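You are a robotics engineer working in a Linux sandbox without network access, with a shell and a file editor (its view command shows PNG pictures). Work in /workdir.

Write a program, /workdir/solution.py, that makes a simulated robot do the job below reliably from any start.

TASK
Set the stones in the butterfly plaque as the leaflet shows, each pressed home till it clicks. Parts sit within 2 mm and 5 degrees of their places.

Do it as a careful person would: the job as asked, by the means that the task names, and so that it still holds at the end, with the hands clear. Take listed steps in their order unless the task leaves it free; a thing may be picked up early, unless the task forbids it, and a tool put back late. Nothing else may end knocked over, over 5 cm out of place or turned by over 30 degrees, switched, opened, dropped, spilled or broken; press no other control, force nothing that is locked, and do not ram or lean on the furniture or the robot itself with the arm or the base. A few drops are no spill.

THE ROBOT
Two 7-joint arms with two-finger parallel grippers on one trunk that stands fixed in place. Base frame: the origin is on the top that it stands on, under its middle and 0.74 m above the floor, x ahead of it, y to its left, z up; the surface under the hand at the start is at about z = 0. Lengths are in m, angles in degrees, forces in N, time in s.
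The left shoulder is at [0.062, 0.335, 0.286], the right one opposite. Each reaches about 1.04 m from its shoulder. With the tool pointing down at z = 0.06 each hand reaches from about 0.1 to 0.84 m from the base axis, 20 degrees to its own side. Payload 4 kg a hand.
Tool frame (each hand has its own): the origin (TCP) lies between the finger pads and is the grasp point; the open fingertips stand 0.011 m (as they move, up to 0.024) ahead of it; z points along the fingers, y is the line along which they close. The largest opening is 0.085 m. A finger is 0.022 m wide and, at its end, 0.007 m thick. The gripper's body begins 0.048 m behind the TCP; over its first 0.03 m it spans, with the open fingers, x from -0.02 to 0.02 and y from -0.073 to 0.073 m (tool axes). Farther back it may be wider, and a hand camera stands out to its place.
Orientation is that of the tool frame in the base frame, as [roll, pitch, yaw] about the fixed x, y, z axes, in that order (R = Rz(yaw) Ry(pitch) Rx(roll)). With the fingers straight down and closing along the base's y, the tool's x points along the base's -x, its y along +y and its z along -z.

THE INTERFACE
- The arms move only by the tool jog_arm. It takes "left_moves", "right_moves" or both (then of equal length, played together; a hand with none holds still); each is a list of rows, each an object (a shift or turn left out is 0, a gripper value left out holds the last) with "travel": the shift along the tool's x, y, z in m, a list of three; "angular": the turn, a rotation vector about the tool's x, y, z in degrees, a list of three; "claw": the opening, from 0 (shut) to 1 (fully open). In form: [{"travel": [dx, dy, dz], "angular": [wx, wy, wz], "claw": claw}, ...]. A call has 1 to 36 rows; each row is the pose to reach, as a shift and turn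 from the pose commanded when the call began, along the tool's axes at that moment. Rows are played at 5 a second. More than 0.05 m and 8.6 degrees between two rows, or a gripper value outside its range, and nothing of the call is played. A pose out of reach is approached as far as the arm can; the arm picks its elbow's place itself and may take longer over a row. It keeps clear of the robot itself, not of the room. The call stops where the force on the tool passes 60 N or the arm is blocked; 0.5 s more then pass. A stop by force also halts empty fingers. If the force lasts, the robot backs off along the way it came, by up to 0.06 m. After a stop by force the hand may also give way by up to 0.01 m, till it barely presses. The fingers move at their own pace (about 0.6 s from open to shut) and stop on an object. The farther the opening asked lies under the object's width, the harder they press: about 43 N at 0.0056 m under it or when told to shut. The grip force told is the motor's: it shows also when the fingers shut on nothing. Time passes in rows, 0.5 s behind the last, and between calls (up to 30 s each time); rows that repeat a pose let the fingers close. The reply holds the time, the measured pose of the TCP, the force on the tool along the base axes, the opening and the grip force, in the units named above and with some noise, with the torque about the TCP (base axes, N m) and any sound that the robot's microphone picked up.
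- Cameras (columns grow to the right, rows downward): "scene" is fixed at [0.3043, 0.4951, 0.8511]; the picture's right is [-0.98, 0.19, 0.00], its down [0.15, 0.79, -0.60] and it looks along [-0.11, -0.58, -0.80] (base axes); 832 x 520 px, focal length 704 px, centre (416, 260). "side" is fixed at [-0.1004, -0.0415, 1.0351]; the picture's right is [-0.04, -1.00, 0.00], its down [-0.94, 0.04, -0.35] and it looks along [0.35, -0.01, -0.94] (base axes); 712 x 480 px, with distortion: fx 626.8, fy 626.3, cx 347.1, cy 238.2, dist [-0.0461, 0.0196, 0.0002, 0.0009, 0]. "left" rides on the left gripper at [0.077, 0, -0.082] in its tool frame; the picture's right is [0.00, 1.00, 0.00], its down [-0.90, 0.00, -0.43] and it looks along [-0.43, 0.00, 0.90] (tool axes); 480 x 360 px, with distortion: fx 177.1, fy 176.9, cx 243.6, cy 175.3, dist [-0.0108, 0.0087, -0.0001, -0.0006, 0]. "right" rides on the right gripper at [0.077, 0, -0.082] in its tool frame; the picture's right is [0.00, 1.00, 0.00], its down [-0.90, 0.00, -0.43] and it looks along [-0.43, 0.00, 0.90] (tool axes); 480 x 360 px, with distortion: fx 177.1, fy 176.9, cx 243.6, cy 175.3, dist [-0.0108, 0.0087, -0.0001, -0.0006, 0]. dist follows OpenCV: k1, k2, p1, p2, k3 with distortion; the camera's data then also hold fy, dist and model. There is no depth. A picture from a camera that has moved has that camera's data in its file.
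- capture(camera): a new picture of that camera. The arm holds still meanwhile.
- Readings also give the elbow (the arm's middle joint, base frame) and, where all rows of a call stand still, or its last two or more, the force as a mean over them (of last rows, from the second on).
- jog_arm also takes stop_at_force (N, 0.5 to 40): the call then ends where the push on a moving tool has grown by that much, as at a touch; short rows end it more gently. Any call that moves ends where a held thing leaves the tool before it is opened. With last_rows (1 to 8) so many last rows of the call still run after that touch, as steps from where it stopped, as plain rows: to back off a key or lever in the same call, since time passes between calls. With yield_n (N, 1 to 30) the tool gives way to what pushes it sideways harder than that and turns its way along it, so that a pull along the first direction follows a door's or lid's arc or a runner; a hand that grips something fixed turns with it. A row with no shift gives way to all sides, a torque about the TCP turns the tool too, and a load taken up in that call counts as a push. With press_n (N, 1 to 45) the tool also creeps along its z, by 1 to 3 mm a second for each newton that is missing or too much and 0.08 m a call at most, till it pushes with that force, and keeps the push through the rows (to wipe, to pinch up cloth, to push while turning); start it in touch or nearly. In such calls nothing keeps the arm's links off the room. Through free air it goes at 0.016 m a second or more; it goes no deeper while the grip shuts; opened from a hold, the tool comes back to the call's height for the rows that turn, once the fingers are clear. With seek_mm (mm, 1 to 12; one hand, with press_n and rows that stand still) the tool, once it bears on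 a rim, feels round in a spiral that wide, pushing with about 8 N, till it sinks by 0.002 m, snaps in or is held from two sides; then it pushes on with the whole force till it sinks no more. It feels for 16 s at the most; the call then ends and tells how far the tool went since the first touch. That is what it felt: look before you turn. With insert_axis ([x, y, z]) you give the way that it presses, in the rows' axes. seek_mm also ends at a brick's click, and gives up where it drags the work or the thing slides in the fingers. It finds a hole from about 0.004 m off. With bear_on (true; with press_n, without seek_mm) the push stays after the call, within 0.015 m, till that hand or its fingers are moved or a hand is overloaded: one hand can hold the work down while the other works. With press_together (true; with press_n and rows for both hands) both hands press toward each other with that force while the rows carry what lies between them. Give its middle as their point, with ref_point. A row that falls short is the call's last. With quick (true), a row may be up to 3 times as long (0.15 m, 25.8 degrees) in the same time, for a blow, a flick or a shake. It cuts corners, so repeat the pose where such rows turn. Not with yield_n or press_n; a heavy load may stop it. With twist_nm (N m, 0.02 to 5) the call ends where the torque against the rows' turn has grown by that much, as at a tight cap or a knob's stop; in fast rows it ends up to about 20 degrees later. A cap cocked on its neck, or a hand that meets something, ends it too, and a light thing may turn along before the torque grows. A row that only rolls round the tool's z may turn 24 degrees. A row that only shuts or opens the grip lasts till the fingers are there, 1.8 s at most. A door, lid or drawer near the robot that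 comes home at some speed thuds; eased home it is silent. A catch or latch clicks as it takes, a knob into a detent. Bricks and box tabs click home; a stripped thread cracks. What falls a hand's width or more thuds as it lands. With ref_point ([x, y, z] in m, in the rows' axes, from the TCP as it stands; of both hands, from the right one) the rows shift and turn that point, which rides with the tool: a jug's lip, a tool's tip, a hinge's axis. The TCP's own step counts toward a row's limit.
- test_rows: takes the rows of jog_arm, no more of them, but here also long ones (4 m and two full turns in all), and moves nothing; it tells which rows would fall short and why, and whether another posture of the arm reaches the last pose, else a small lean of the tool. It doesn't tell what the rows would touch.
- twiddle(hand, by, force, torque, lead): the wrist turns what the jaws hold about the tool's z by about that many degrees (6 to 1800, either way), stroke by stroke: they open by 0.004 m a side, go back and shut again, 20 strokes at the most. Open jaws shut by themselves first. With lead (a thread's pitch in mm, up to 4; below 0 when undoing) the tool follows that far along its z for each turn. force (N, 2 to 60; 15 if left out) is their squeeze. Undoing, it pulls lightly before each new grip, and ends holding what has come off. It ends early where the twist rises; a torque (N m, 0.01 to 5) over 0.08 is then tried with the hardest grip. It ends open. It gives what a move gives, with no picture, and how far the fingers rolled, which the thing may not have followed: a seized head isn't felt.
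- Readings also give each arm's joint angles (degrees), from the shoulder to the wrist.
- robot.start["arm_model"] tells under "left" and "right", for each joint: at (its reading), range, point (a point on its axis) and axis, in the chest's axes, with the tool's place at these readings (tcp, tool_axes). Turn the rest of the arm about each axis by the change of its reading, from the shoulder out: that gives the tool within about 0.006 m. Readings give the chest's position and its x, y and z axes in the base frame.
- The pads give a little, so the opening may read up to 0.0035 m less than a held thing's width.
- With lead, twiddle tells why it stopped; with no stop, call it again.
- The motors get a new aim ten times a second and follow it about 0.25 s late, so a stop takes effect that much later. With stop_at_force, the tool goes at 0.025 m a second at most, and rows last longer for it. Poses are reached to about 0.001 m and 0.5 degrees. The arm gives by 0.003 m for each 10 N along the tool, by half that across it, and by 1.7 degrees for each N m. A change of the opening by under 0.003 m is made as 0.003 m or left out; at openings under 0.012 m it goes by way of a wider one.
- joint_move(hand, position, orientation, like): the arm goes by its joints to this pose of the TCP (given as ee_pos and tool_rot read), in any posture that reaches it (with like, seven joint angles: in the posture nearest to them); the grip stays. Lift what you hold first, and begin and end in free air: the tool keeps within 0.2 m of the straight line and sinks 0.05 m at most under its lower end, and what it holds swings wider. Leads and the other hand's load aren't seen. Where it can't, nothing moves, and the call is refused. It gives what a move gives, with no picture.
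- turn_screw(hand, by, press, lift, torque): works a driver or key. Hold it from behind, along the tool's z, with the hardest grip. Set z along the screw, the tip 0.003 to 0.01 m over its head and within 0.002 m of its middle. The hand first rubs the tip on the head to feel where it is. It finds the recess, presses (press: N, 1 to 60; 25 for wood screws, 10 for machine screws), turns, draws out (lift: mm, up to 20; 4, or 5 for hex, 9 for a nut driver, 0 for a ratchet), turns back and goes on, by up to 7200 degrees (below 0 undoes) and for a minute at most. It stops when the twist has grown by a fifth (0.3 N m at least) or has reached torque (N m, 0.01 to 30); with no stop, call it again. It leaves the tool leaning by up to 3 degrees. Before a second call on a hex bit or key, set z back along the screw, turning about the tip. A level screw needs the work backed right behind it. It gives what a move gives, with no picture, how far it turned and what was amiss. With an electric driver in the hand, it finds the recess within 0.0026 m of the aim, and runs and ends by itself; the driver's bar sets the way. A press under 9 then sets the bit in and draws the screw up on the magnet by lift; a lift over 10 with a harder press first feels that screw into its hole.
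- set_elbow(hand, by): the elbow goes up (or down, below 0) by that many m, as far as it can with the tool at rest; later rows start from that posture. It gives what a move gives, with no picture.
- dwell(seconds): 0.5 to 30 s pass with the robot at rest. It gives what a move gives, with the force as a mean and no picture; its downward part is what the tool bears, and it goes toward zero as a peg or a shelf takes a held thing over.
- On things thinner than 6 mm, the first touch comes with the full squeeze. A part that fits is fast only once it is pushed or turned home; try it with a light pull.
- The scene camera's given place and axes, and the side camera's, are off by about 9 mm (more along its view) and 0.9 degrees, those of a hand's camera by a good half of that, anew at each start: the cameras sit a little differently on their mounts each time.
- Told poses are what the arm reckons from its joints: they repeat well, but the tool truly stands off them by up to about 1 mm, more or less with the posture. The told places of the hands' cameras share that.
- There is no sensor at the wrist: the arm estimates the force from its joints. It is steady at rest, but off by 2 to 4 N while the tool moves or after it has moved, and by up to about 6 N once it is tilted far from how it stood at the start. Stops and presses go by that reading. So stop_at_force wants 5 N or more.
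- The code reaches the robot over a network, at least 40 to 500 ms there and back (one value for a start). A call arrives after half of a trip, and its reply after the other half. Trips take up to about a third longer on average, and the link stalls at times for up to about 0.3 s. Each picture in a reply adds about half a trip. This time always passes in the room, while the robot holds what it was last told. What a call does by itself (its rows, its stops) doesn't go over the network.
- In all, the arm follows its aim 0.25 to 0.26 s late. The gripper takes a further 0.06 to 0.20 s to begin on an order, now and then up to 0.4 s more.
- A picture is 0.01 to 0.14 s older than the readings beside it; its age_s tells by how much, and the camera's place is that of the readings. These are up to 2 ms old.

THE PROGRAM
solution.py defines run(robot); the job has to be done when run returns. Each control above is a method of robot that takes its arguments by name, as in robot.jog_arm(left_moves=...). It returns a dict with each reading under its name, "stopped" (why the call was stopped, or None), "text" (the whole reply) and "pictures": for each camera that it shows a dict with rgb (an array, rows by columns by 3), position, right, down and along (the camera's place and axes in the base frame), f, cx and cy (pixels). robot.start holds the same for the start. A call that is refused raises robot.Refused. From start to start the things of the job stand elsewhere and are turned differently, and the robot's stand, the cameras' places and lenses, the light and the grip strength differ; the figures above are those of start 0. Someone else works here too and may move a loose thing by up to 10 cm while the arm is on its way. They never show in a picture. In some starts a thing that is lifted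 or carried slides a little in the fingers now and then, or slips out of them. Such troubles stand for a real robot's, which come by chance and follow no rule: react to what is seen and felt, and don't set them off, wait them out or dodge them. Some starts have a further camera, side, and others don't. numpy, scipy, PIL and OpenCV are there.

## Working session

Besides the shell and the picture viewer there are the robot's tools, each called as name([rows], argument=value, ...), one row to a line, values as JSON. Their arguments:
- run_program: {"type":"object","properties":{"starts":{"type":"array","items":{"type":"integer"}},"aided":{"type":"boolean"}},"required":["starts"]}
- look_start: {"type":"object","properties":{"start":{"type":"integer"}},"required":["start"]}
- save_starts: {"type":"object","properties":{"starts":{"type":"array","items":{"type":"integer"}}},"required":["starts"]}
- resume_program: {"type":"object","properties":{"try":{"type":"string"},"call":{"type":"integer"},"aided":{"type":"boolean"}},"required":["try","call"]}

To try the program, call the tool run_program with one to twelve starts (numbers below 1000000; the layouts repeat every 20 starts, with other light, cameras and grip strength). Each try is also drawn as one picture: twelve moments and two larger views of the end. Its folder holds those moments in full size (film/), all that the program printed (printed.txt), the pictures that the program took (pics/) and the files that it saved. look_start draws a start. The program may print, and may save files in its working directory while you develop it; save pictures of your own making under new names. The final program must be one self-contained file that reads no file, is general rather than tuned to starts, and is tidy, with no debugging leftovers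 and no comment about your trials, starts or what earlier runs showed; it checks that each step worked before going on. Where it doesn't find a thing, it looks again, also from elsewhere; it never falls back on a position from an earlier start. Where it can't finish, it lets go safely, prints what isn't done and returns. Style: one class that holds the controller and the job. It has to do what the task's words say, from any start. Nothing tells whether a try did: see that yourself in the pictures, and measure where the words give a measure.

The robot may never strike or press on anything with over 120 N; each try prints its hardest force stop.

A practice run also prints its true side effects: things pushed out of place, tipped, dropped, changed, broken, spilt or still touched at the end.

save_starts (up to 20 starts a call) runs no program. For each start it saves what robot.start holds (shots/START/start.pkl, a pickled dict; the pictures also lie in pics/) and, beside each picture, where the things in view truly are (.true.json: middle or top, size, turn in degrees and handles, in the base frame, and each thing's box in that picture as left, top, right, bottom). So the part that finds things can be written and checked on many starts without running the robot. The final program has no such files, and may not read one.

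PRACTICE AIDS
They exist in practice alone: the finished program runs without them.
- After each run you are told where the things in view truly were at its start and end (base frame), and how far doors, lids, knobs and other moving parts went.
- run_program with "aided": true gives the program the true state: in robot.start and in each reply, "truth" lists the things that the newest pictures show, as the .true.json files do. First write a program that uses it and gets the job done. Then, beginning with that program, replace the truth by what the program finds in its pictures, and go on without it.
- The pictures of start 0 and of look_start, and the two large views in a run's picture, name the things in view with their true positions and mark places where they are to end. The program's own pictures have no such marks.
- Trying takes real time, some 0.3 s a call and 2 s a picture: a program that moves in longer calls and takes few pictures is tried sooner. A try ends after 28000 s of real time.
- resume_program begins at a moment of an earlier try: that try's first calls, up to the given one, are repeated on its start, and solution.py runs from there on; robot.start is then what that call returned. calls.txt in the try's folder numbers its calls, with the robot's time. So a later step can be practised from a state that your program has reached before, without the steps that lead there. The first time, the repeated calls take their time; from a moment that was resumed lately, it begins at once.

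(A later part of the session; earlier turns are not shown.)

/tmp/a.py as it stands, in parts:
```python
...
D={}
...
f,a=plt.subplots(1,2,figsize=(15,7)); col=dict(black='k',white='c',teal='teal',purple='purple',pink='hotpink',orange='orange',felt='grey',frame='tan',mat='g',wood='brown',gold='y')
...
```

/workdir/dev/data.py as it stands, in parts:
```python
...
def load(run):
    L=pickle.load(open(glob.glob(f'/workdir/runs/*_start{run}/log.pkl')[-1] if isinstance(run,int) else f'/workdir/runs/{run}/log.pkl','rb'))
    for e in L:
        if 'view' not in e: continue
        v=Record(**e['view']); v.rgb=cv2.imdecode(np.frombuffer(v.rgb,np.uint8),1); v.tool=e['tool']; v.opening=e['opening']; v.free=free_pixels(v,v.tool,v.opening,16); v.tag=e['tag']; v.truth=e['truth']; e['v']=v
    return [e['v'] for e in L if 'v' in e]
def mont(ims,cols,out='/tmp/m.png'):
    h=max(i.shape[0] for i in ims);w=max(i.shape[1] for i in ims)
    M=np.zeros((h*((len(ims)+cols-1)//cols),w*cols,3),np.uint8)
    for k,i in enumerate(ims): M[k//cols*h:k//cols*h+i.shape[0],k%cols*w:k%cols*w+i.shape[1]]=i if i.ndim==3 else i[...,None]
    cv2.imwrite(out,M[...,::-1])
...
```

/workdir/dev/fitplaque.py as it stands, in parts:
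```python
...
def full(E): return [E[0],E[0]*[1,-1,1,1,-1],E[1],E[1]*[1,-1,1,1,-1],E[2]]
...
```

```bash
cd /workdir && cat src/d_move.py src/e_look.py
```

```text
class Jeweller:
    """The controller of the two arms, and the job."""

    def __init__(self, robot):
        self.robot, self.reply = robot, robot.start
        self.arms = {hand: arm_model(robot.start, hand) for hand in HANDS}
        self.drift = {hand: np.zeros(3) for hand in HANDS}
        self.mount = {hand: np.zeros(6) for hand in HANDS}
        self.ordered = {hand: self.told(hand) for hand in HANDS}
        self.hand = "left"
        self.plaque = self.block = self.leaflet = self.held = None
        self.boards, self.loose, self.seated = [], [], {}

    # ------------------------------------------------------------ readings

    def told(self, hand):
        rotation = Rotation.from_euler("xyz", self.reply[hand + "_tool_rot"], degrees=True)
        return pose(self.reply[hand + "_ee_pos"], rotation.as_matrix())

    def tool(self):
        """The working hand's pose, in step with the place that its camera tells."""
        return shifted(self.told(self.hand), self.drift[self.hand])

    def joints(self, hand=None):
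        return np.radians(self.reply[(hand or self.hand) + "_joint angles"])

    def opening(self):
        return self.reply[self.hand + "_opening"]

    def force(self):
        return np.array(self.reply[self.hand + "_ft_force"])

    # ------------------------------------------------------------ what is in the way

    def furniture(self):
        """The robot's stand, the table with what stands on it, and the bounds of the work space."""
        bodies = [solid(pose([0, 0, -1]), [3, 3, 1]), slab(pose([-0.025, 0, 0]), [0.105, 0.05], 0.14),
                  solid(pose([-0.014, 0, 0.13], about(Y, -14.5)), [0.03, 0.03, 1], 0.03)]
        for arm in self.arms.values():
            x, y = arm.points[0, :2]
            bodies += [solid(pose([x, y, 0]), [0.051, 0.051, 0.3], 0.051),
                       solid(pose([x, y, 0.286]), [0.075, 0.075, 0.07], 0.075)]
        if self.block is None:
            return bodies + [slab(pose([1.45, 0, 0]), [1, 3], 0.29), slab(pose(), [3, 3], 0.12)]
        x, y = self.block[:2, 3]
        bodies += [slab(self.block, BLOCK_HALF, BLOCK_TOP), slab(self.plaque, PLAQUE_HALF, RIM_TOP),
                   slab(pose([x + 1.34, 0, 0]), [1, 3], 3), slab(pose([-1.02, 0, 0]), [1, 3], 0.3)]
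        for side in (1, -1):
            bodies += [slab(pose([0, y + side * 1.69, 0]), [3, 1], 3),
                       slab(pose([x + 1, y + side * 1.37, 0]), [1, 1], 0.08)]
        bodies += [slab(board, BOARD_HALF, BOARD_TOP) for board in self.boards]
        foot = pose([x + 0.12, y, 0]) if self.leaflet is None else self.leaflet
        return bodies + [solid(foot @ pose(rotation=about(Y, LEAFLET_LEAN)) @ pose([0.997, 0, 0]),
                               [1, 0.25 if self.leaflet is not None else 1, 0.31])]

    def obstacles(self, but=None):
        stones = self.loose + list(self.seated.values())
        return self.furniture() + [stone_solid(stone) for stone in stones
                                   if stone is not but and stone is not self.held]

    def hand_room(self, tools, opening, bodies, loaded=False):
        """The hand's least distance from the bodies, for each tool pose."""
        balls = np.vstack([hand_balls(opening)] + [[0, 0, 0.022, 0.018]] * loaded)
        centres = placed(tools, balls[:, :3])
        room = np.full(len(tools), np.inf)
        for body in bodies:
            near = distance_to(body, tools[:, :3, 3]) < 0.07
            room[near] = np.minimum(room[near], (distance_to(body, centres[near]) - balls[:, 3]).min(axis=1))
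            large = balls[:, 3] > 0.015
            room = np.minimum(room, (distance_to(body, centres[:, large]) - balls[large, 3]).min(axis=1))
        return room

    def arm_balls(self, hand, joints):
        tools, points, _ = forward(self.arms[hand], joints)
        centres, radii = link_balls(points)
        balls = np.vstack([HAND_BALLS, [0, 0, -0.02, 0.06]])
        return np.concatenate([centres, placed(tools, balls[:, :3])], axis=1), np.r_[radii, balls[:, 3]]

    def arm_room(self, hand, joints, other=None):
        """The arm's least distance from the furniture, from itself and from the other arm."""
        centres, radii = self.arm_balls(hand, joints)
        room = np.min([(distance_to(body, centres[:, :12]) - radii[:12]).min(axis=1)
                       for body in self.furniture()], axis=0)
        own = length(centres[:, 12:, None] - centres[:, None, :4]) - radii[12:, None] - radii[:4]
        idle = "left" if hand == "right" else "right"
        if other is None:
            other = self.joints(idle) if hand == self.hand else self.parking(idle)[1]
        there, sizes = self.arm_balls(idle, other[None])
        across = length(centres[:, :, None] - there[0]) - radii[:, None] - sizes
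        return np.min([room, own.min(axis=(1, 2)) + 0.01, across.min(axis=(1, 2))], axis=0)

    def room_at(self, path):
        """The room round the working hand and its arm, for each posture."""
        tools = forward(self.arms[self.hand], path)[0]
        return np.minimum(self.hand_room(tools, self.opening(), self.obstacles(), bool(self.held)),
                          self.arm_room(self.hand, path) + 0.018)

    def is_clear(self, path, margin):
        """Whether the path keeps the margin, except where it leaves or enters a tight place."""
        if path is None:
            return False
        room = self.room_at(path)
        return np.all(roomy(room, margin) | roomy(room[::-1], margin)[::-1])

    def reachable(self, hand, goals):
        """For each goal the handiest clear posture, and its cost, which is infinite if there is none."""
        best, cost = np.zeros((len(goals), 7)), np.full(len(goals), np.inf)
        joints, index = postures(self.arms[hand], goals) if len(goals) else ([], [])
        if len(joints):
            low, high = self.arms[hand].limits
            cramped = (0.35 - np.minimum(joints - low, high - joints)).clip(0).sum(axis=1)
            room = self.arm_room(hand, joints)
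            costs = (0.3 * np.abs(joints - self.joints(hand)).max(axis=1) + 0.5 * np.abs(joints[:, 2])
                     + 3 * cramped + 20 * (0.03 - room).clip(0) + (joints[:, 5] < 0) + (hand != self.hand))
            for i in np.argsort(-costs):
                if room[i] > 0.012:
                    best[index[i]], cost[index[i]] = joints[i], costs[i]
        return best, cost

    # ------------------------------------------------------------ moving

    def send(self, poses, opening=None, **options):
        """Plays the poses as rows and tells whether they ran to their end."""
        hand = self.hand
        poses = shifted(poses, -self.drift[hand])
        steps = np.linalg.inv(self.ordered[hand]) @ poses
        rows = [dict(travel=step[:3, 3].tolist(), angular=np.degrees(turn_vector(step[:3, :3])).tolist())
                for step in steps]
        if opening is not None:
            rows[0]["claw"] = float(np.clip(opening / WIDEST, 0, 1))
        self.reply = self.robot.jog_arm(**{hand + "_moves": rows}, **options)
        self.ordered[hand] = self.told(hand) if self.reply["stopped"] else poses[-1]
        return not self.reply["stopped"]

    def aim(self):
        return shifted(self.ordered[self.hand], self.drift[self.hand])

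    def jog(self, goal, opening=None, stride=0.045, **options):
        """Goes straight to the goal, easing in at the end; False if the call was stopped."""
        distance, angle = apart(self.aim(), goal)
        count = max(1, int(np.ceil(max(distance / stride, angle / 8))))
        shares = np.r_[np.arange(1, count), count - 0.25, count, count] / count
        return self.send(between(self.aim(), goal, shares), opening, **options)

    def move(self, goal, opening=None):
        """Jogs through free air and makes sure that the hand arrived."""
        went = self.jog(goal, opening)
        distance, angle = apart(self.tool(), goal)
        if not went or distance > 0.005 or angle > 3:
            self.ordered[self.hand] = self.told(self.hand)
            raise RuntimeError("the %s hand did not arrive" % self.hand)

    def set_opening(self, opening):
        self.send(self.aim()[None], opening)

    def swing(self, posture):
        """Goes to the posture by the joints, in pieces over which the tool hardly bows."""
        pieces = 1 + int(np.abs(posture - self.joints())[:6].max() / np.radians(70))
        for joints in np.linspace(self.joints(), posture, pieces + 1)[1:]:
            goal = forward(self.arms[self.hand], joints[None])[0][0]
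            angles = Rotation.from_matrix(goal[:3, :3]).as_euler("xyz", degrees=True)
            self.reply = self.robot.joint_move(hand=self.hand, position=goal[:3, 3].tolist(),
                                               orientation=angles.tolist(), like=np.degrees(joints).tolist())
            self.ordered[self.hand] = self.told(self.hand)
            if self.reply["stopped"]:
                raise RuntimeError("the %s arm was stopped on its way" % self.hand)

    def ways_out(self, joints):
        """Clear straight jogs from a posture into freer air, as their shifts and last postures."""
        arm = self.arms[self.hand]
        tool = forward(arm, joints[None])[0][0]
        inward = unit(np.array([0.3, 0, tool[2, 3] + 0.1]) - tool[:3, 3])
        shifts = [0.04 * Z, 0.07 * inward, 0.1 * Z, 0.15 * inward, 0.2 * Z]
        paths = [slide(arm, joints, shifted(tool, shift)) for shift in shifts]
        return [(np.zeros(3), joints)] + [(shift, path[-1]) for shift, path in zip(shifts, paths)
                                          if path is not None and roomy(self.room_at(path), 0.008).all()]

    def detour(self, outs, backs):
        """Grows clear joint paths from both ends toward postures high over the table, till two meet."""
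        random = np.random.default_rng(0)
        hubs, _ = postures(self.arms[self.hand], pose(
            random.uniform([0.18, -0.35, 0.15], [0.42, 0.35, 0.5], (400, 3)),
            downward(random.uniform(0, 360, 400), random.uniform(-60, 60, 400))))
        hubs = hubs[np.argsort(length(hubs - outs[0][1]) + length(hubs - backs[0][1]))]
        hubs = hubs[self.room_at(hubs) > 0.035]
        trees = [[[shift, joints] for shift, joints in ends] for ends in (outs, backs)]
        for hub in hubs[:300:3]:
            met = []
            for tree in trees:
                for branch in sorted(tree, key=lambda branch: length(branch[-1] - hub))[:3]:
                    path = joint_path(branch[-1], hub)
                    free = roomy(self.room_at(path), 0.018).cumprod().sum()
                    if free == len(path):
                        met.append(branch + [hub])
                        tree.append(met[-1])
                        break
                    if free > 12:
                        tree.append(branch + [path[free - 6]])
            if len(met) == 2:
                return met[0][0], met[0][2:] + met[1][-2:0:-1], met[1][0]
        raise RuntimeError("no clear way for the %s hand" % self.hand)

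    def travel(self, goal, posture):
        """Takes the hand from free air to the goal, in about the given posture, clear of everything."""
        arm, here, start = self.arms[self.hand], self.tool(), self.joints()

        def can_jog(first, *tools):
            for tool in tools:
                path = slide(arm, first, tool)
                if not self.is_clear(path, 0.008):
                    return False
                first = path[-1]
            return np.abs(first - posture).max() < 0.3 and is_handy(arm, first)

        if can_jog(start, goal):
            return self.move(goal)
        outs, backs = self.ways_out(start), self.ways_out(posture)
        for (out, first), (back, last) in sorted(product(outs, backs),
                                                 key=lambda pair: length(pair[0][0]) + length(pair[1][0])):
            stops = [] if can_jog(first, shifted(goal, back), goal) else [last]
            if not stops or self.is_clear(joint_path(first, last), 0.018):
                break
        else:
            out, stops, back = self.detour(outs, backs)
        if out.any():
            self.move(shifted(here, out))
        for joints in stops:
            self.swing(joints)
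        if back.any() and not stops:
            self.move(shifted(goal, back))
        self.move(goal)

    def parking(self, hand):
        joints = np.radians([-18, -22, 0, 95, 0, 65, 0])
        return forward(self.arms[hand], joints[None])[0][0], joints

    def park(self):
        if np.abs(self.joints() - self.parking(self.hand)[1]).max() > 0.15:
            self.travel(*self.parking(self.hand))

    def use(self, hand):
        """Makes that hand the working one, after the other has made room."""
        if hand != self.hand:
            self.park()
            self.hand = hand

    def make_room(self):
        """Draws both hands up and back from where they start, and parks them."""
        for hand in HANDS:
            self.hand = hand
            place = self.tool()[:3, 3]
            self.move(pose([min(place[0], 0.38), place[1], 0.40], self.tool()[:3, :3]), WIDEST)
        for hand in sorted(HANDS, key=lambda hand: -HANDS[hand] * self.told(hand)[1, 3]):
            self.hand = hand
            self.park()

    # ------------------------------------------------------------ looking

    def look(self):
        """Takes a picture with the working hand's camera."""
        hand = self.hand
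        picture = self.robot.capture(camera=hand)["pictures"][hand]
        axes = np.array([picture["right"], picture["down"], picture["along"]]).T
        told = pose(picture["position"], Rotation.from_matrix(axes).as_matrix())
        reading = self.told(hand)
        self.drift[hand] = told[:3, 3] - placed(reading, CAMERA_MOUNT[None])[0]
        view = Record(hand=hand, told=told, camera=mounted(told, self.mount[hand]), rgb=picture["rgb"],
                      focal=np.array([picture["f"], picture.get("fy", picture["f"])]),
                      centre=np.array([picture["cx"], picture["cy"]]),
                      dist=np.array(picture.get("dist", np.zeros(5)), float))
        view.free = free_pixels(view, self.tool(), self.opening(), 5 if self.mount[hand].any() else 16)
        return view

    def view_of(self, target, heights, earlier=(), stone=None, hands=HANDS,
                headings=range(0, 360, 30), leans=(-20, 0, 25, 45)):
        """A picture of the target from a handy side that the earlier views don't show, or None.

        The first view is a steep one.  The heights are those that the tool may take.
        """
        plans = np.array(list(product(headings, leans, heights, (-0.7, -0.3, 0.2, 0.6, 1.05),
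                                      (0, 0.45, -0.45, 0.9, -0.9), [1])), float)
        rotation = downward(plans[:, 0], plans[:, 1])
        rise = plans[:, 2] + (rotation @ CAMERA_MOUNT)[:, 2] - target[2]
        sides = (about(Z, plans[:, 0]) @ plans[:, 3:, None])[..., 0]
        eyes = target + rise[:, None] * sides
        tools = pose(eyes - rotation @ CAMERA_MOUNT, rotation)
        local = (sides[:, None] @ rotation @ about(Y, -CAMERA_TILT))[:, 0]
        low, aside = -local[:, 0] / local[:, 2], np.abs(local[:, 1] / local[:, 2])
        good = (rise > 0.06) & (low > -0.72) & (aside < 1.03) & (low < np.where(aside < 0.1, 0.45, -0.05))
        good[good] = self.hand_room(tools[good], WIDEST, self.obstacles()) > 0.012
        if stone is not None and good.any():
            good[good] = in_sight(eyes[good], target[None], self.obstacles(but=stone), 0.01)
        if earlier:
            known = unit(np.array([view.camera[:3, 3] for view in earlier]) - target)
            novelty = np.arccos((unit(sides) @ known.T).max(axis=1).clip(-1, 1)).clip(0, 0.8) / 0.8
        else:
            novelty = 1 / length(sides) ** 2
        worth = (4 * novelty * np.sqrt(rise.min().clip(0.08) / length(eyes - target)))[good]
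        choices = []
        for hand in hands:
            joints, cost = self.reachable(hand, tools[good])
            choices += [(cost[i] - worth[i], hand, tool, joints[i])
                        for i, tool in enumerate(tools[good]) if np.isfinite(cost[i])]
        if not choices:
            return None
        _, hand, tool, joints = min(choices, key=lambda choice: choice[0])
        self.use(hand)
        self.travel(tool, joints)
        return self.look()
```

```bash
cd /workdir && cat dev/collect.py dev/data.py dev/t_cal.py dev/show.py dev/fake.py truth.py build.sh; cat /tmp/a.py
```

```text
import pickle, time, os
VERB=os.environ.get('VERB')
SLANTS=[(0.1,0),(0.25,0.95),(1.05,0),(0.25,-0.95),(-0.7,0)]
class Dev(Jeweller):
    def __init__(s,robot):
        super().__init__(robot); s.log=[]; s.tag=None; s.truth={}
    def look(s):
        cap=s.robot.capture
        class P:
            def capture(_,camera):
                s.cap=cap(camera=camera); return s.cap
        r=s.robot; s.robot=P()
        try: v=super().look()
        finally: s.robot=r
        T=s.cap.get('truth',[])
        if isinstance(T,dict): T=T.get('things',T)
        s.seen=T
        d=dict(vars(v)); d.pop('free'); d['rgb']=cv2.imencode('.png',d['rgb'])[1].tobytes()
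        s.log.append(dict(tag=s.tag,view=d,tool=s.tool(),opening=s.opening(),truth=T))
        return v
    def learn(s):
        for t in s.seen:
            if not any(u['name']==t['name'] and length(np.subtract(u['centre'],t['centre']))<.004 for u in s.truth.values()): s.truth[len(s.truth)]=t
        s.boards=[];s.loose=[]
        for t in s.truth.values():
            c=np.array(t['centre']); n=t['name']
            if n=='setting block': s.block=pose([c[0],c[1],0],about(Z,t['yaw']+90)); s.plaque=s.block@pose([.001,0,0])
            if n=='stone board': s.boards.append(pose([c[0],c[1],0],about(Z,t['yaw']+90)))
            if n.endswith('leaflet'): s.leaflet=pose([c[0],c[1],0],about(Z,t['yaw']+90))@pose([-.097,0,0])
            if n.endswith(' stone'): s.loose.append(Record(kind=n.split()[0],pose=pose(c),t=t))
    def main(s):
        s.make_room(); print('parked',s.reply['clock'])
        s.use('left')
        for y in (0.06,-0.12):
            g=pose([.3,y,.33],downward(0)); q,c=s.reachable('left',g[None]); s.tag=('over',y); s.travel(g,q[0]); s.look(); s.learn()
        c=s.block[:3,3]+Z*PLAQUE_TOP
        for hand,side in HANDS.items():
            V=[]
            for k,(hd,lean,h) in enumerate([(0,0,(.17,)),(45,0,(.10,.13)),(-60,0,(.10,.13)),(-150,0,(.10,.13)),(-90,-20,(.12,.15)),(-90,25,(.09,.12))]):
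                s.tag=('cal',k); v=s.view_of(c,h,V[-1:] if lean else (),hands=[hand],headings=[side*(hd+d) for d in(-15,0,15)],leans=[lean])
                if v is None: print('skip',hand,k)
                else: s.learn(); V.append(v)
        print('cal',s.reply['clock'])
        for dy,dx in ((-.21,-.07),(-.21,.07),(.21,.07),(.21,-.07)):
            s.tag=('survey',dx,dy); s.view_of(s.block[:3,3]+[dx,dy,0],(.13,.16)); s.learn()
        print('survey',s.reply['clock'],len(s.loose))
        for st in sorted(s.loose,key=lambda u:-u.pose[1,3]):
            V=[]
            for k in range(6):
                s.tag=('stone',st.t,k)
                try: V.append(s.view_of(st.pose[:3,3],(.055,.075,.10),V,stone=st))
                except RuntimeError as e: print('ERR',st.kind,k,e,s.reply['text'][:150])
            if VERB: print(st.kind,[(v.hand[0],int(1e3*length(d)),int(np.degrees(np.arccos(unit(d)[2]))),int(np.degrees(np.arctan2(d[1],d[0])))) for v in V for d in [v.camera[:3,3]-st.pose[:3,3]]],s.reply['clock'])
        s.tag=('leaflet',); g=pose([s.block[0,3]+.02,s.leaflet[1,3],.2],downward(180,-15)); q,c=s.reachable(s.hand,g[None])
        if np.isfinite(c[0]): s.travel(g,q[0]); s.look()
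        s.park(); print('end',s.reply['clock'])
def run(robot):
    d=Dev(robot)
    try: d.main()
    finally: pickle.dump(d.log,open('log.pkl','wb'))
import sys,pickle,glob; sys.path.insert(0,'/workdir')
import numpy as np, cv2
exec(''.join(open(f).read() for f in sorted(glob.glob('/workdir/src/[a-y]_*.py'))))
np.set_printoptions(suppress=True,linewidth=170,precision=2)
def load(run):
    L=pickle.load(open(glob.glob(f'/workdir/runs/*_start{run}/log.pkl')[-1] if isinstance(run,int) else f'/workdir/runs/{run}/log.pkl','rb'))
    for e in L:
        if 'view' not in e: continue
        v=Record(**e['view']); v.rgb=cv2.imdecode(np.frombuffer(v.rgb,np.uint8),1); v.tool=e['tool']; v.opening=e['opening']; v.free=free_pixels(v,v.tool,v.opening,16); v.tag=e['tag']; v.truth=e['truth']; e['v']=v
    return [e['v'] for e in L if 'v' in e]
def mont(ims,cols,out='/tmp/m.png'):
    h=max(i.shape[0] for i in ims);w=max(i.shape[1] for i in ims)
    M=np.zeros((h*((len(ims)+cols-1)//cols),w*cols,3),np.uint8)
    for k,i in enumerate(ims): M[k//cols*h:k//cols*h+i.shape[0],k%cols*w:k%cols*w+i.shape[1]]=i if i.ndim==3 else i[...,None]
    cv2.imwrite(out,M[...,::-1])
def crop(v,p,r=36,size=128):
    u=project(v,np.array(p,float)); A=np.array([[size/2/r,0,size/2-u[0]*size/2/r],[0,size/2/r,size/2-u[1]*size/2/r]])
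    return cv2.warpAffine(v.rgb,A,(size,size),flags=cv2.INTER_CUBIC),A
def loadcal(r):
    V=load(r); C=pickle.load(open(f'/workdir/dev/cal{r}.pkl','rb'))
    for v in V: v.camera=mounted(v.told,C['M'][v.hand]); v.free=free_pixels(v,v.tool,v.opening,5)
    return V,C
def groups(V):
    G={}
    for v in V:
        if v.tag[0]=='stone': G.setdefault(str(v.tag[1]),[]).append(v)
    return [(g[0].tag[1],g) for g in G.values()]
exec(open('/workdir/dev/data.py').read())
import time
def tr(V,n): 
    return list({tuple(t['centre']):t for v in V for t in v.truth if t['name']==n}.values())
def ang(F): return np.degrees(np.arctan2(F[1,0],F[0,0]))
cal={}
for r in map(int,sys.argv[1:]):
    V=load(r); t0=time.time()
    P=find_plaque(V[0]); b=np.array(tr(V,'setting block')[0]['centre'])
    print(r,'first',(P[:2,3]-b[:2])*1e3,'%.1f'%ang(P),end=' | '); M={}
    for h in HANDS:
        m=np.zeros(6); used=[]
        for v in [v for v in V if v.hand==h and v.tag[0]=='cal']:
            v.camera=mounted(v.told,m); used.append(v)
            f=fit_outline(used,brightness,plaque_outline(),P,(10,7,4,3,2) if len(used)<4 else (4,3,2),mount=m); P,m=f.frame,f.mount
        M[h]=m; print(h[0],len(used),(P[:2,3]-b[:2])*1e3,'%.2f'%ang(P),(m*1e3).round(1),'%.2f'%f.share,end=' | ')
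    for v in V: v.camera=mounted(v.told,M[v.hand])
    B=find_boards(V[0],P); L=find_leaflet(V[0],P); print('%.1fs'%(time.time()-t0))
    B=[fit_outline([v for v in V if v.tag[0]=='survey'],redness,board_outline(),F,(4,3,2)).frame for F in B]
    o=[]
    for F in B:
        t=min(tr(V,'stone board'),key=lambda t:abs(t['centre'][1]-F[1,3])); o.append(np.r_[(F[:2,3]-t['centre'][:2])*1e3,(ang(F)-t['yaw'])%180-90].round(1))
    t=tr(V,'butterfly plaque leaflet')[0]; T=pose([*t['centre'][:2],0],about(Z,t['yaw']+90))
    print('    boards',*o,'leaflet',None if L is None else ((np.linalg.inv(T)@L)[:2,3]*1e3,ang(np.linalg.inv(T)@L).round(1)))
    pickle.dump(dict(M=M,P=P,B=B,L=L),open(f'/workdir/dev/cal{r}.pkl','wb'))
exec(open('/workdir/dev/data.py').read())
rows=[]
for r in range(20,30):
    V,C=loadcal(r)
    for t,g in groups(V):
        if t['name'].split()[0] in sys.argv[1:] :
            ims=[crop(v,t['centre'],30,112)[0] for v in g[:6]]; ims+=[ims[0]*0]*(6-len(ims))
            cv2.putText(ims[0],'%d T%d'%(r,t['tilt']),(2,12),0,.45,(255,255,0)); rows+=ims
mont(rows,12)
"""kinematic stand-in for the robot, for checking planning code offline"""
import sys,pickle; sys.path.insert(0,'/workdir')
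import solution as S, numpy as np
from truth import things
from scipy.spatial.transform import Rotation
class Fake:
    class Refused(Exception): pass
    def __init__(s,n):
        s.start=pickle.load(open(f'/workdir/shots/{n}/start.pkl','rb')); s.T=things(n); s.arms={h:S.arm_model(s.start,h) for h in S.HANDS}
        s.q={h:np.radians(s.start[h+'_joint angles']) for h in S.HANDS}; s.w={h:.085 for h in S.HANDS}; s.t=0; s.calls=0; s.start={**s.start,**s.rep()}
    def tool(s,h): return S.forward(s.arms[h],s.q[h][None])[0][0]
    def rep(s):
        r=dict(clock=round(s.t,1),stopped=None,text=''); s.calls+=1
        for h in S.HANDS:
            T=s.tool(h); r.update({h+'_ee_pos':T[:3,3],h+'_tool_rot':Rotation.from_matrix(T[:3,:3]).as_euler('xyz',degrees=True),h+'_joint angles':np.degrees(s.q[h]),h+'_opening':s.w[h],h+'_ft_force':[0,0,0]})
        return r
    def jog_arm(s,**k):
        h='left' if 'left_moves' in k else 'right'; T=s.tool(h); assert len(k[h+'_moves'])<=36
        for r in k[h+'_moves']:
            p=S.slide(s.arms[h],s.q[h],T@S.pose(r['travel'],S.turn(np.radians(r['angular']))))
            if p is None: print('SHORT'); break
            s.q[h]=p[-1]; s.t+=.2
            if 'claw' in r: s.w[h]=r['claw']*.085
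        s.t+=.8; return s.rep()
    def joint_move(s,hand,position,orientation,like):
        s.t+=1.2+np.abs(np.degrees(s.q[hand])-like).max()/20; s.q[hand]=np.radians(like); return s.rep()
    def capture(s,camera):
        C=s.tool(camera)@S.pose(S.CAMERA_MOUNT,Rotation.from_euler('xyz',[-25.46,0,90],degrees=True).as_matrix())
        p=dict(s.start['pictures'][camera],position=C[:3,3],right=C[:3,0],down=C[:3,1],along=C[:3,2])
        return dict(pictures={camera:p},truth=s.T)
if __name__=='__main__':
    import os,time; os.chdir('/tmp')
    import truth; 
    for n in sys.argv[1:]:
        os.chdir('/workdir'); f=Fake(int(n)); os.chdir('/tmp'); t=time.time(); print('==',n); S.run(f); print(f.calls,'calls %.1f s'%(time.time()-t))
import json,glob
def things(s):
    out={}
    for f in sorted(glob.glob(f'shots/{s}/pics/*.true.json')):
        for t in json.load(open(f))['things']:
            out[(t['name'],tuple(t['centre']))]=t
    return sorted(out.values(),key=lambda t:t['name'])
if __name__=='__main__':
    import sys
    for s in sys.argv[1:]:
        print('== start',s, [f.split('_')[-1] for f in glob.glob(f'shots/{s}/pics/*.png')])
        for t in things(s):
            print('  ',t['name'],t['centre'],t.get('size'),t.get('yaw'),t.get('tilt'))
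#!/bin/sh
cd /workdir; cat src/[a-y]_*.py ${1:-src/z_run.py} > solution.py; python3 -m py_compile solution.py
exec(open('/workdir/dev/data.py').read())
def tr(V,n): 
    return list({tuple(t['centre']):t for v in V for t in v.truth if t['name']==n}.values())
def ch(c): c=np.log(c+10.); return np.stack([c[...,0]-c[...,1],c[...,2]-c[...,1],c.mean(-1)],-1)
import matplotlib
D={}
for r in range(20,30):
    V,C=loadcal(r); ref={}
    for h in HANDS:
        g=level_grid((.125,.145),.004).reshape(-1,3); d=distance_to(slab(pose(),BLOCK_HALF,1),g); g=placed(C['P'],g[(d>.008)&(d<.028)])
        cs=[]
        for v in [v for v in V if v.hand==h and v.tag[0]=='cal']:
            p=project(v,g); cs.append(sample(v.rgb.astype(float),p)[(sample(v.free,p)>.9)&in_sight(v.camera[:3,3],g,[slab(C['P'],BLOCK_HALF+.004,.026)])])
        ref[h]=np.median(ch(np.concatenate(cs)),0)
    print(r,ref['left'],ref['right'])
    for t,g in groups(V):
        for v in g:
            p=project(v,np.array(t['centre'])+level_grid((.005,.005),.0025).reshape(-1,3)); c=ch(sample(v.rgb.astype(float),p))-ref[v.hand]
            D.setdefault(t['name'].split()[0],[]).append(c)
    for t in tr(V,'stone board'):
        T=pose([*t['centre'][:2],0.01],about(Z,t['yaw']+90))
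        for v in V[2::4]:
            for nm,g in (('felt',level_grid((.06,.04),.02).reshape(-1,3)),('frame',np.array([[x,y,0] for x in np.linspace(-.07,.07,8) for y in(-.0545,.0545)])),('mat',np.array([[x,y,-.01] for x in(-.11,.11) for y in np.linspace(-.05,.05,8)]))):
                p=project(v,placed(T,g)); ok=sample(v.free,p)>.9; D.setdefault(nm,[]).append((ch(sample(v.rgb.astype(float),p))-ref[v.hand])[ok])
    for v in V[2:14:2]:
        for nm,g in (('wood',np.array([[x,y,.024] for x in(-.085,.085) for y in np.linspace(-.1,.1,12)])),('gold',np.array([[x,y,.027] for x in(-.015,.03) for y in np.linspace(-.02,.02,12)]))):
            p=project(v,placed(C['P'],g)); ok=sample(v.free,p)>.9; D.setdefault(nm,[]).append((ch(sample(v.rgb.astype(float),p))-ref[v.hand])[ok])
import matplotlib.pyplot as plt
f,a=plt.subplots(1,2,figsize=(15,7)); col=dict(black='k',white='c',teal='teal',purple='purple',pink='hotpink',orange='orange',felt='grey',frame='tan',mat='g',wood='brown',gold='y')
for k,c in D.items():
    c=np.concatenate(c); c=c[np.random.permutation(len(c))[:900]]; print(k,np.percentile(c,[10,50,90],axis=0).T.round(2).tolist()); a[0].plot(c[:,0],c[:,1],'.',ms=2,c=col[k]); a[1].plot(c[:,0],c[:,2],'.',ms=2,c=col[k])
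a[0].grid();a[1].grid();f.tight_layout();f.savefig('/tmp/m.png',dpi=85)
```

```bash
cd /workdir && for i in 0 1 2 3 4 5 6 7 8 9 10 11 12 13 14 15 16 17 18 19; do echo "== $i"; python3 truth.py $i 2>/dev/null | head -0; done >/dev/null; python3 truth.py 3; cat dev/stats.py; ls shots/3 shots/3/pics; python3 -c "
import json;d=json.load(open('shots/3/pics/'+[f for f in __import__('os').listdir('shots/3/pics') if 'side.true' in f or 'scene.true' in f][0]));print(json.dumps(d)[:1500])"
```

```text
== start 3 ['scene.png', 'left.png', 'right.png', 'side.png']
   black round stone [0.262, 0.215, 0.018] [0.016, 0.016, 0.016] 61.0 0
   butterfly plaque [0.231, 0.03, 0.027] [0.191, 0.14, 0.006] -90.0 0
   butterfly plaque leaflet [0.482, 0.088, 0.133] [0.42, 0.193, 0.265] -98.0 0
   orange oval stone [0.132, 0.301, 0.008] [0.018, 0.026, 0.016] -60.0 0
   orange oval stone [0.288, -0.267, 0.008] [0.018, 0.026, 0.016] 101.0 180
   pink round stone [0.131, 0.247, 0.008] [0.016, 0.016, 0.016] 149.0 0
   pink round stone [0.31, -0.192, 0.008] [0.016, 0.016, 0.016] -41.0 0
   purple square stone [0.231, 0.249, 0.018] [0.018, 0.018, 0.016] 74.0 0
   purple square stone [0.125, -0.228, 0.008] [0.018, 0.018, 0.016] -61.0 0
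   setting block [0.23, 0.03, 0.015] [0.23, 0.19, 0.029] -90.0 0
   stone board [0.22, 0.235, 0.005] [0.115, 0.16, 0.01] -90.0 0
   stone board [0.22, -0.175, 0.005] [0.115, 0.16, 0.01] -90.0 0
   teal round stone [0.312, 0.187, 0.013] [0.026, 0.026, 0.016] -58.0 29
   teal round stone [0.221, -0.182, 0.018] [0.026, 0.026, 0.016] -91.0 0
   white round stone [0.229, 0.287, 0.018] [0.016, 0.016, 0.016] -172.0 0
   white round stone [0.196, -0.109, 0.008] [0.016, 0.016, 0.016] -24.0 0
import sys; sys.path.insert(0,'.')
from truth import things
import numpy as np
for s in range(20):
    T=things(s); b=[t for t in T if t['name']=='setting block'][0]['centre']
    st=[t for t in T if t['name'].endswith('stone')]
    out=[]
    for t in st:
        c=np.array(t['centre']); d=min(np.hypot(c[0]-.062,abs(c[1])-.335),9)
        nn=min(np.linalg.norm((np.array(u['centre'])-c)[:2]) for u in st if u is not t)
        db=np.linalg.norm(np.maximum(np.abs(c[:2]-b[:2])-[.095,.115],0))
        f=[]
        if t['tilt']>5: f.append('T%d'%t['tilt'])
        if d<.12: f.append('base%d'%(d*1e3))
        if nn<.033: f.append('nn%d'%(nn*1e3))
        if db<.025: f.append('blk%d'%(db*1e3))
        if c[0]-b[0]>.12: f.append('far%d'%((c[0]-b[0])*1e3))
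        if f: out.append(t['name'].split()[0][:3]+':'+','.join(f))
    print(s,len(st),b[:2],' '.join(out))
shots/3:
pics
start.pkl

shots/3/pics:
000_left.json
000_left.png
000_left.true.json
000_right.json
000_right.png
000_right.true.json
000_scene.json
000_scene.png
000_scene.true.json
000_side.json
000_side.png
000_side.true.json
{"time_s": 0.0, "things": [{"name": "black round stone", "centre": [0.262, 0.215, 0.018], "size": [0.016, 0.016, 0.016], "yaw": 61.0, "tilt": 0, "foot_top_z": [0.01, 0.026], "box": [360, 312, 372, 326]}, {"name": "orange oval stone", "centre": [0.132, 0.301, 0.008], "size": [0.018, 0.026, 0.016], "yaw": -60.0, "tilt": 0, "foot_top_z": [0.0, 0.016], "box": [434, 397, 454, 413]}, {"name": "orange oval stone", "centre": [0.288, -0.267, 0.008], "size": [0.018, 0.026, 0.016], "yaw": 101.0, "tilt": 180, "foot_top_z": [0.0, 0.016], "box": [413, 58, 428, 71]}, {"name": "teal round stone", "centre": [0.312, 0.187, 0.013], "size": [0.026, 0.026, 0.016], "yaw": -58.0, "tilt": 29, "foot_top_z": [-0.003, 0.028], "box": [328, 285, 347, 304]}, {"name": "pink round stone", "centre": [0.131, 0.247, 0.008], "size": [0.016, 0.016, 0.016], "yaw": 149.0, "tilt": 0, "foot_top_z": [0.0, 0.016], "box": [446, 360, 459, 374]}, {"name": "purple square stone", "centre": [0.231, 0.249, 0.018], "size": [0.018, 0.018, 0.016], "yaw": 74.0, "tilt": 0, "foot_top_z": [0.01, 0.026], "box": [372, 338, 390, 357]}, {"name": "white round stone", "centre": [0.229, 0.287, 0.018], "size": [0.016, 0.016, 0.016], "yaw": -172.0, "tilt": 0, "foot_top_z": [0.01, 0.026], "box": [370, 367, 383, 381]}, {"name": "teal round stone", "centre": [0.221, -0.182, 0.018], "size": [0.026, 0.026, 0.016], "yaw": -91.0, "tilt": 0, "foot_top_z": [0.01, 0.026], "box": [441, 99, 457, 115]}, {"name": "pink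 round stone", "centre": [0.31, -0.1
```

```bash
cd /workdir && python3 - <<'E'
s=open('/tmp/a.py').read().replace('import matplotlib\n','')
s=s[:s.index('import matplotlib.pyplot')]
s+='''
col=dict(black=(0,0,0),white=(0,220,220),teal=(0,128,128),purple=(128,0,200),pink=(255,105,180),orange=(255,140,0),felt=(128,128,128),frame=(210,180,140),mat=(0,200,0),wood=(140,60,20),gold=(220,220,0))
I=np.full((700,1400,3),255,np.uint8)
for x in np.arange(-1.5,2.1,.5):
    for o in (0,700):
        cv2.line(I,(int(o+300+x*180),0),(int(o+300+x*180),700),(200,200,200)); cv2.line(I,(o,int(350-x*180)),(o+700,int(350-x*180)),(200,200,200))
for k,c in D.items():
    c=np.concatenate(c); c=c[np.random.permutation(len(c))[:1500]]; print(k,np.percentile(c,[10,50,90],axis=0).T.round(2).tolist())
    for p in c:
        cv2.circle(I,(int(300+p[0]*180),int(350-p[1]*180)),1,col[k],-1); cv2.circle(I,(int(1000+p[0]*180),int(350-p[2]*180)),1,col[k],-1)
cv2.imwrite('/tmp/m.png',I[...,::-1])
'''
open('dev/chroma.py','w').write(s)
E
python3 dev/chroma.py
```

```text
20 [-0.09 -0.18  4.82] [-0.06 -0.19  4.6 ]
21 [-0.13 -0.16  4.67] [-0.07 -0.21  4.79]
22 [-0.06 -0.21  4.76] [-0.08 -0.21  4.73]
23 [-0.11 -0.21  4.77] [-0.13 -0.2   4.61]
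24 [-0.18 -0.12  4.92] [-0.12 -0.13  4.89]
25 [-0.12 -0.16  4.42] [-0.11 -0.14  4.46]
26 [-0.18 -0.12  4.74] [-0.16 -0.1   4.68]
27 [-0.12 -0.21  4.62] [-0.15 -0.19  4.75]
28 [-0.17 -0.13  4.72] [-0.16 -0.12  4.97]
29 [-0.15 -0.17  4.71] [-0.13 -0.18  4.75]
orange [[0.42, 0.65, 0.75], [-1.0, -0.55, -0.2], [-0.61, -0.1, 0.38]]
white [[0.15, 0.22, 0.28], [0.01, 0.07, 0.14], [-0.21, 0.31, 0.72]]
teal [[-1.11, -0.59, -0.24], [0.06, 0.09, 0.13], [-0.55, -0.1, 0.33]]
purple [[0.37, 0.58, 0.71], [0.46, 0.83, 1.04], [-0.71, -0.22, 0.23]]
pink [[0.45, 0.82, 0.94], [0.15, 0.32, 0.41], [-0.49, 0.01, 0.51]]
black [[0.12, 0.22, 0.26], [0.01, 0.12, 0.19], [-1.16, -0.83, -0.23]]
felt [[0.16, 0.2, 0.28], [0.08, 0.12, 0.15], [-0.34, 0.34, 0.63]]
frame [[0.19, 0.32, 0.46], [-0.15, -0.07, 0.07], [-0.27, 0.32, 0.6]]
mat [[-0.04, -0.0, 0.36], [-0.07, -0.01, 0.03], [-0.42, 0.06, 0.34]]
wood [[0.3, 0.44, 0.5], [-0.14, -0.07, 0.01], [-0.31, 0.11, 0.47]]
gold [[0.11, 0.19, 0.36], [-0.4, -0.09, 0.14], [0.16, 0.66, 0.87]]
```

View /tmp/m.png

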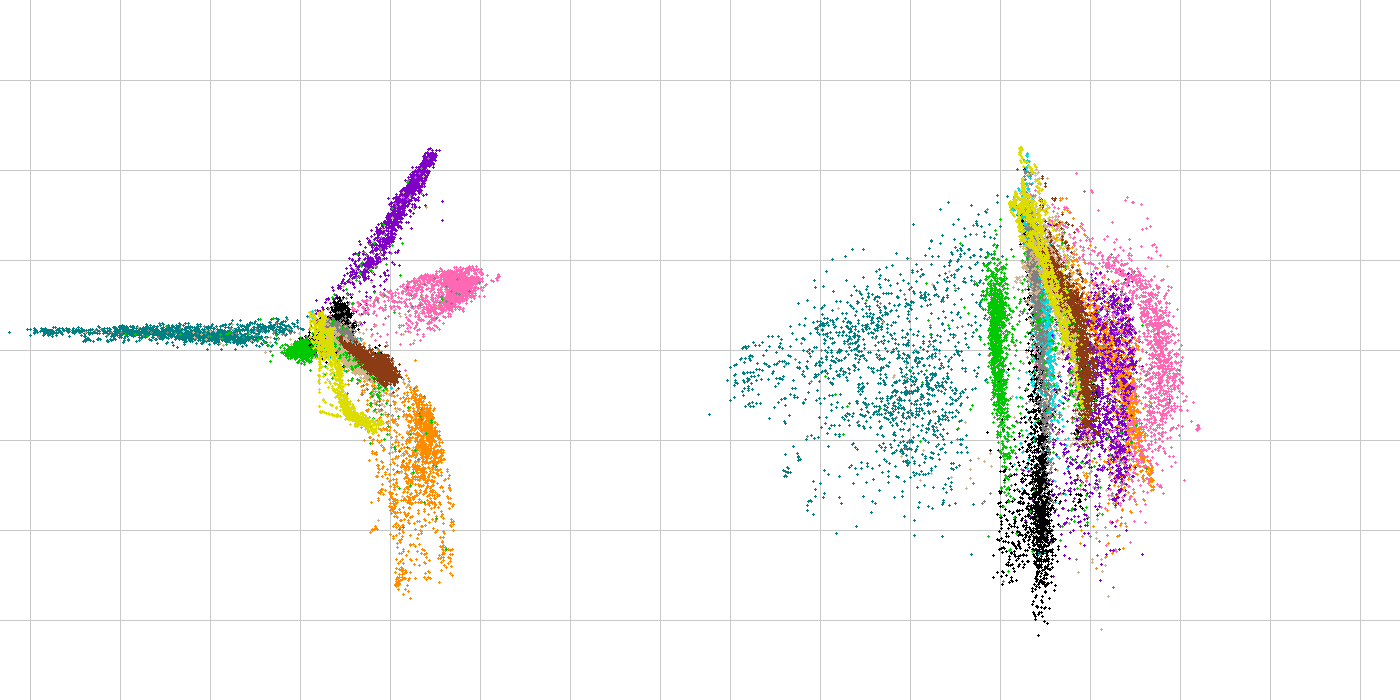

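```bash
cd /workdir && python3 - <<'E'
exec(open('/workdir/dev/data.py').read())
ims=[]
for r in (20,23,25,27):
    V=load(r); ims+=[V[0].rgb,V[1].rgb,[v for v in V if v.tag[0]=='survey'][1].rgb]
mont(ims,3)
E
cp /tmp/m.png /tmp/m1.png; python3 dev/show.py white black
```

```text
(no output)
```

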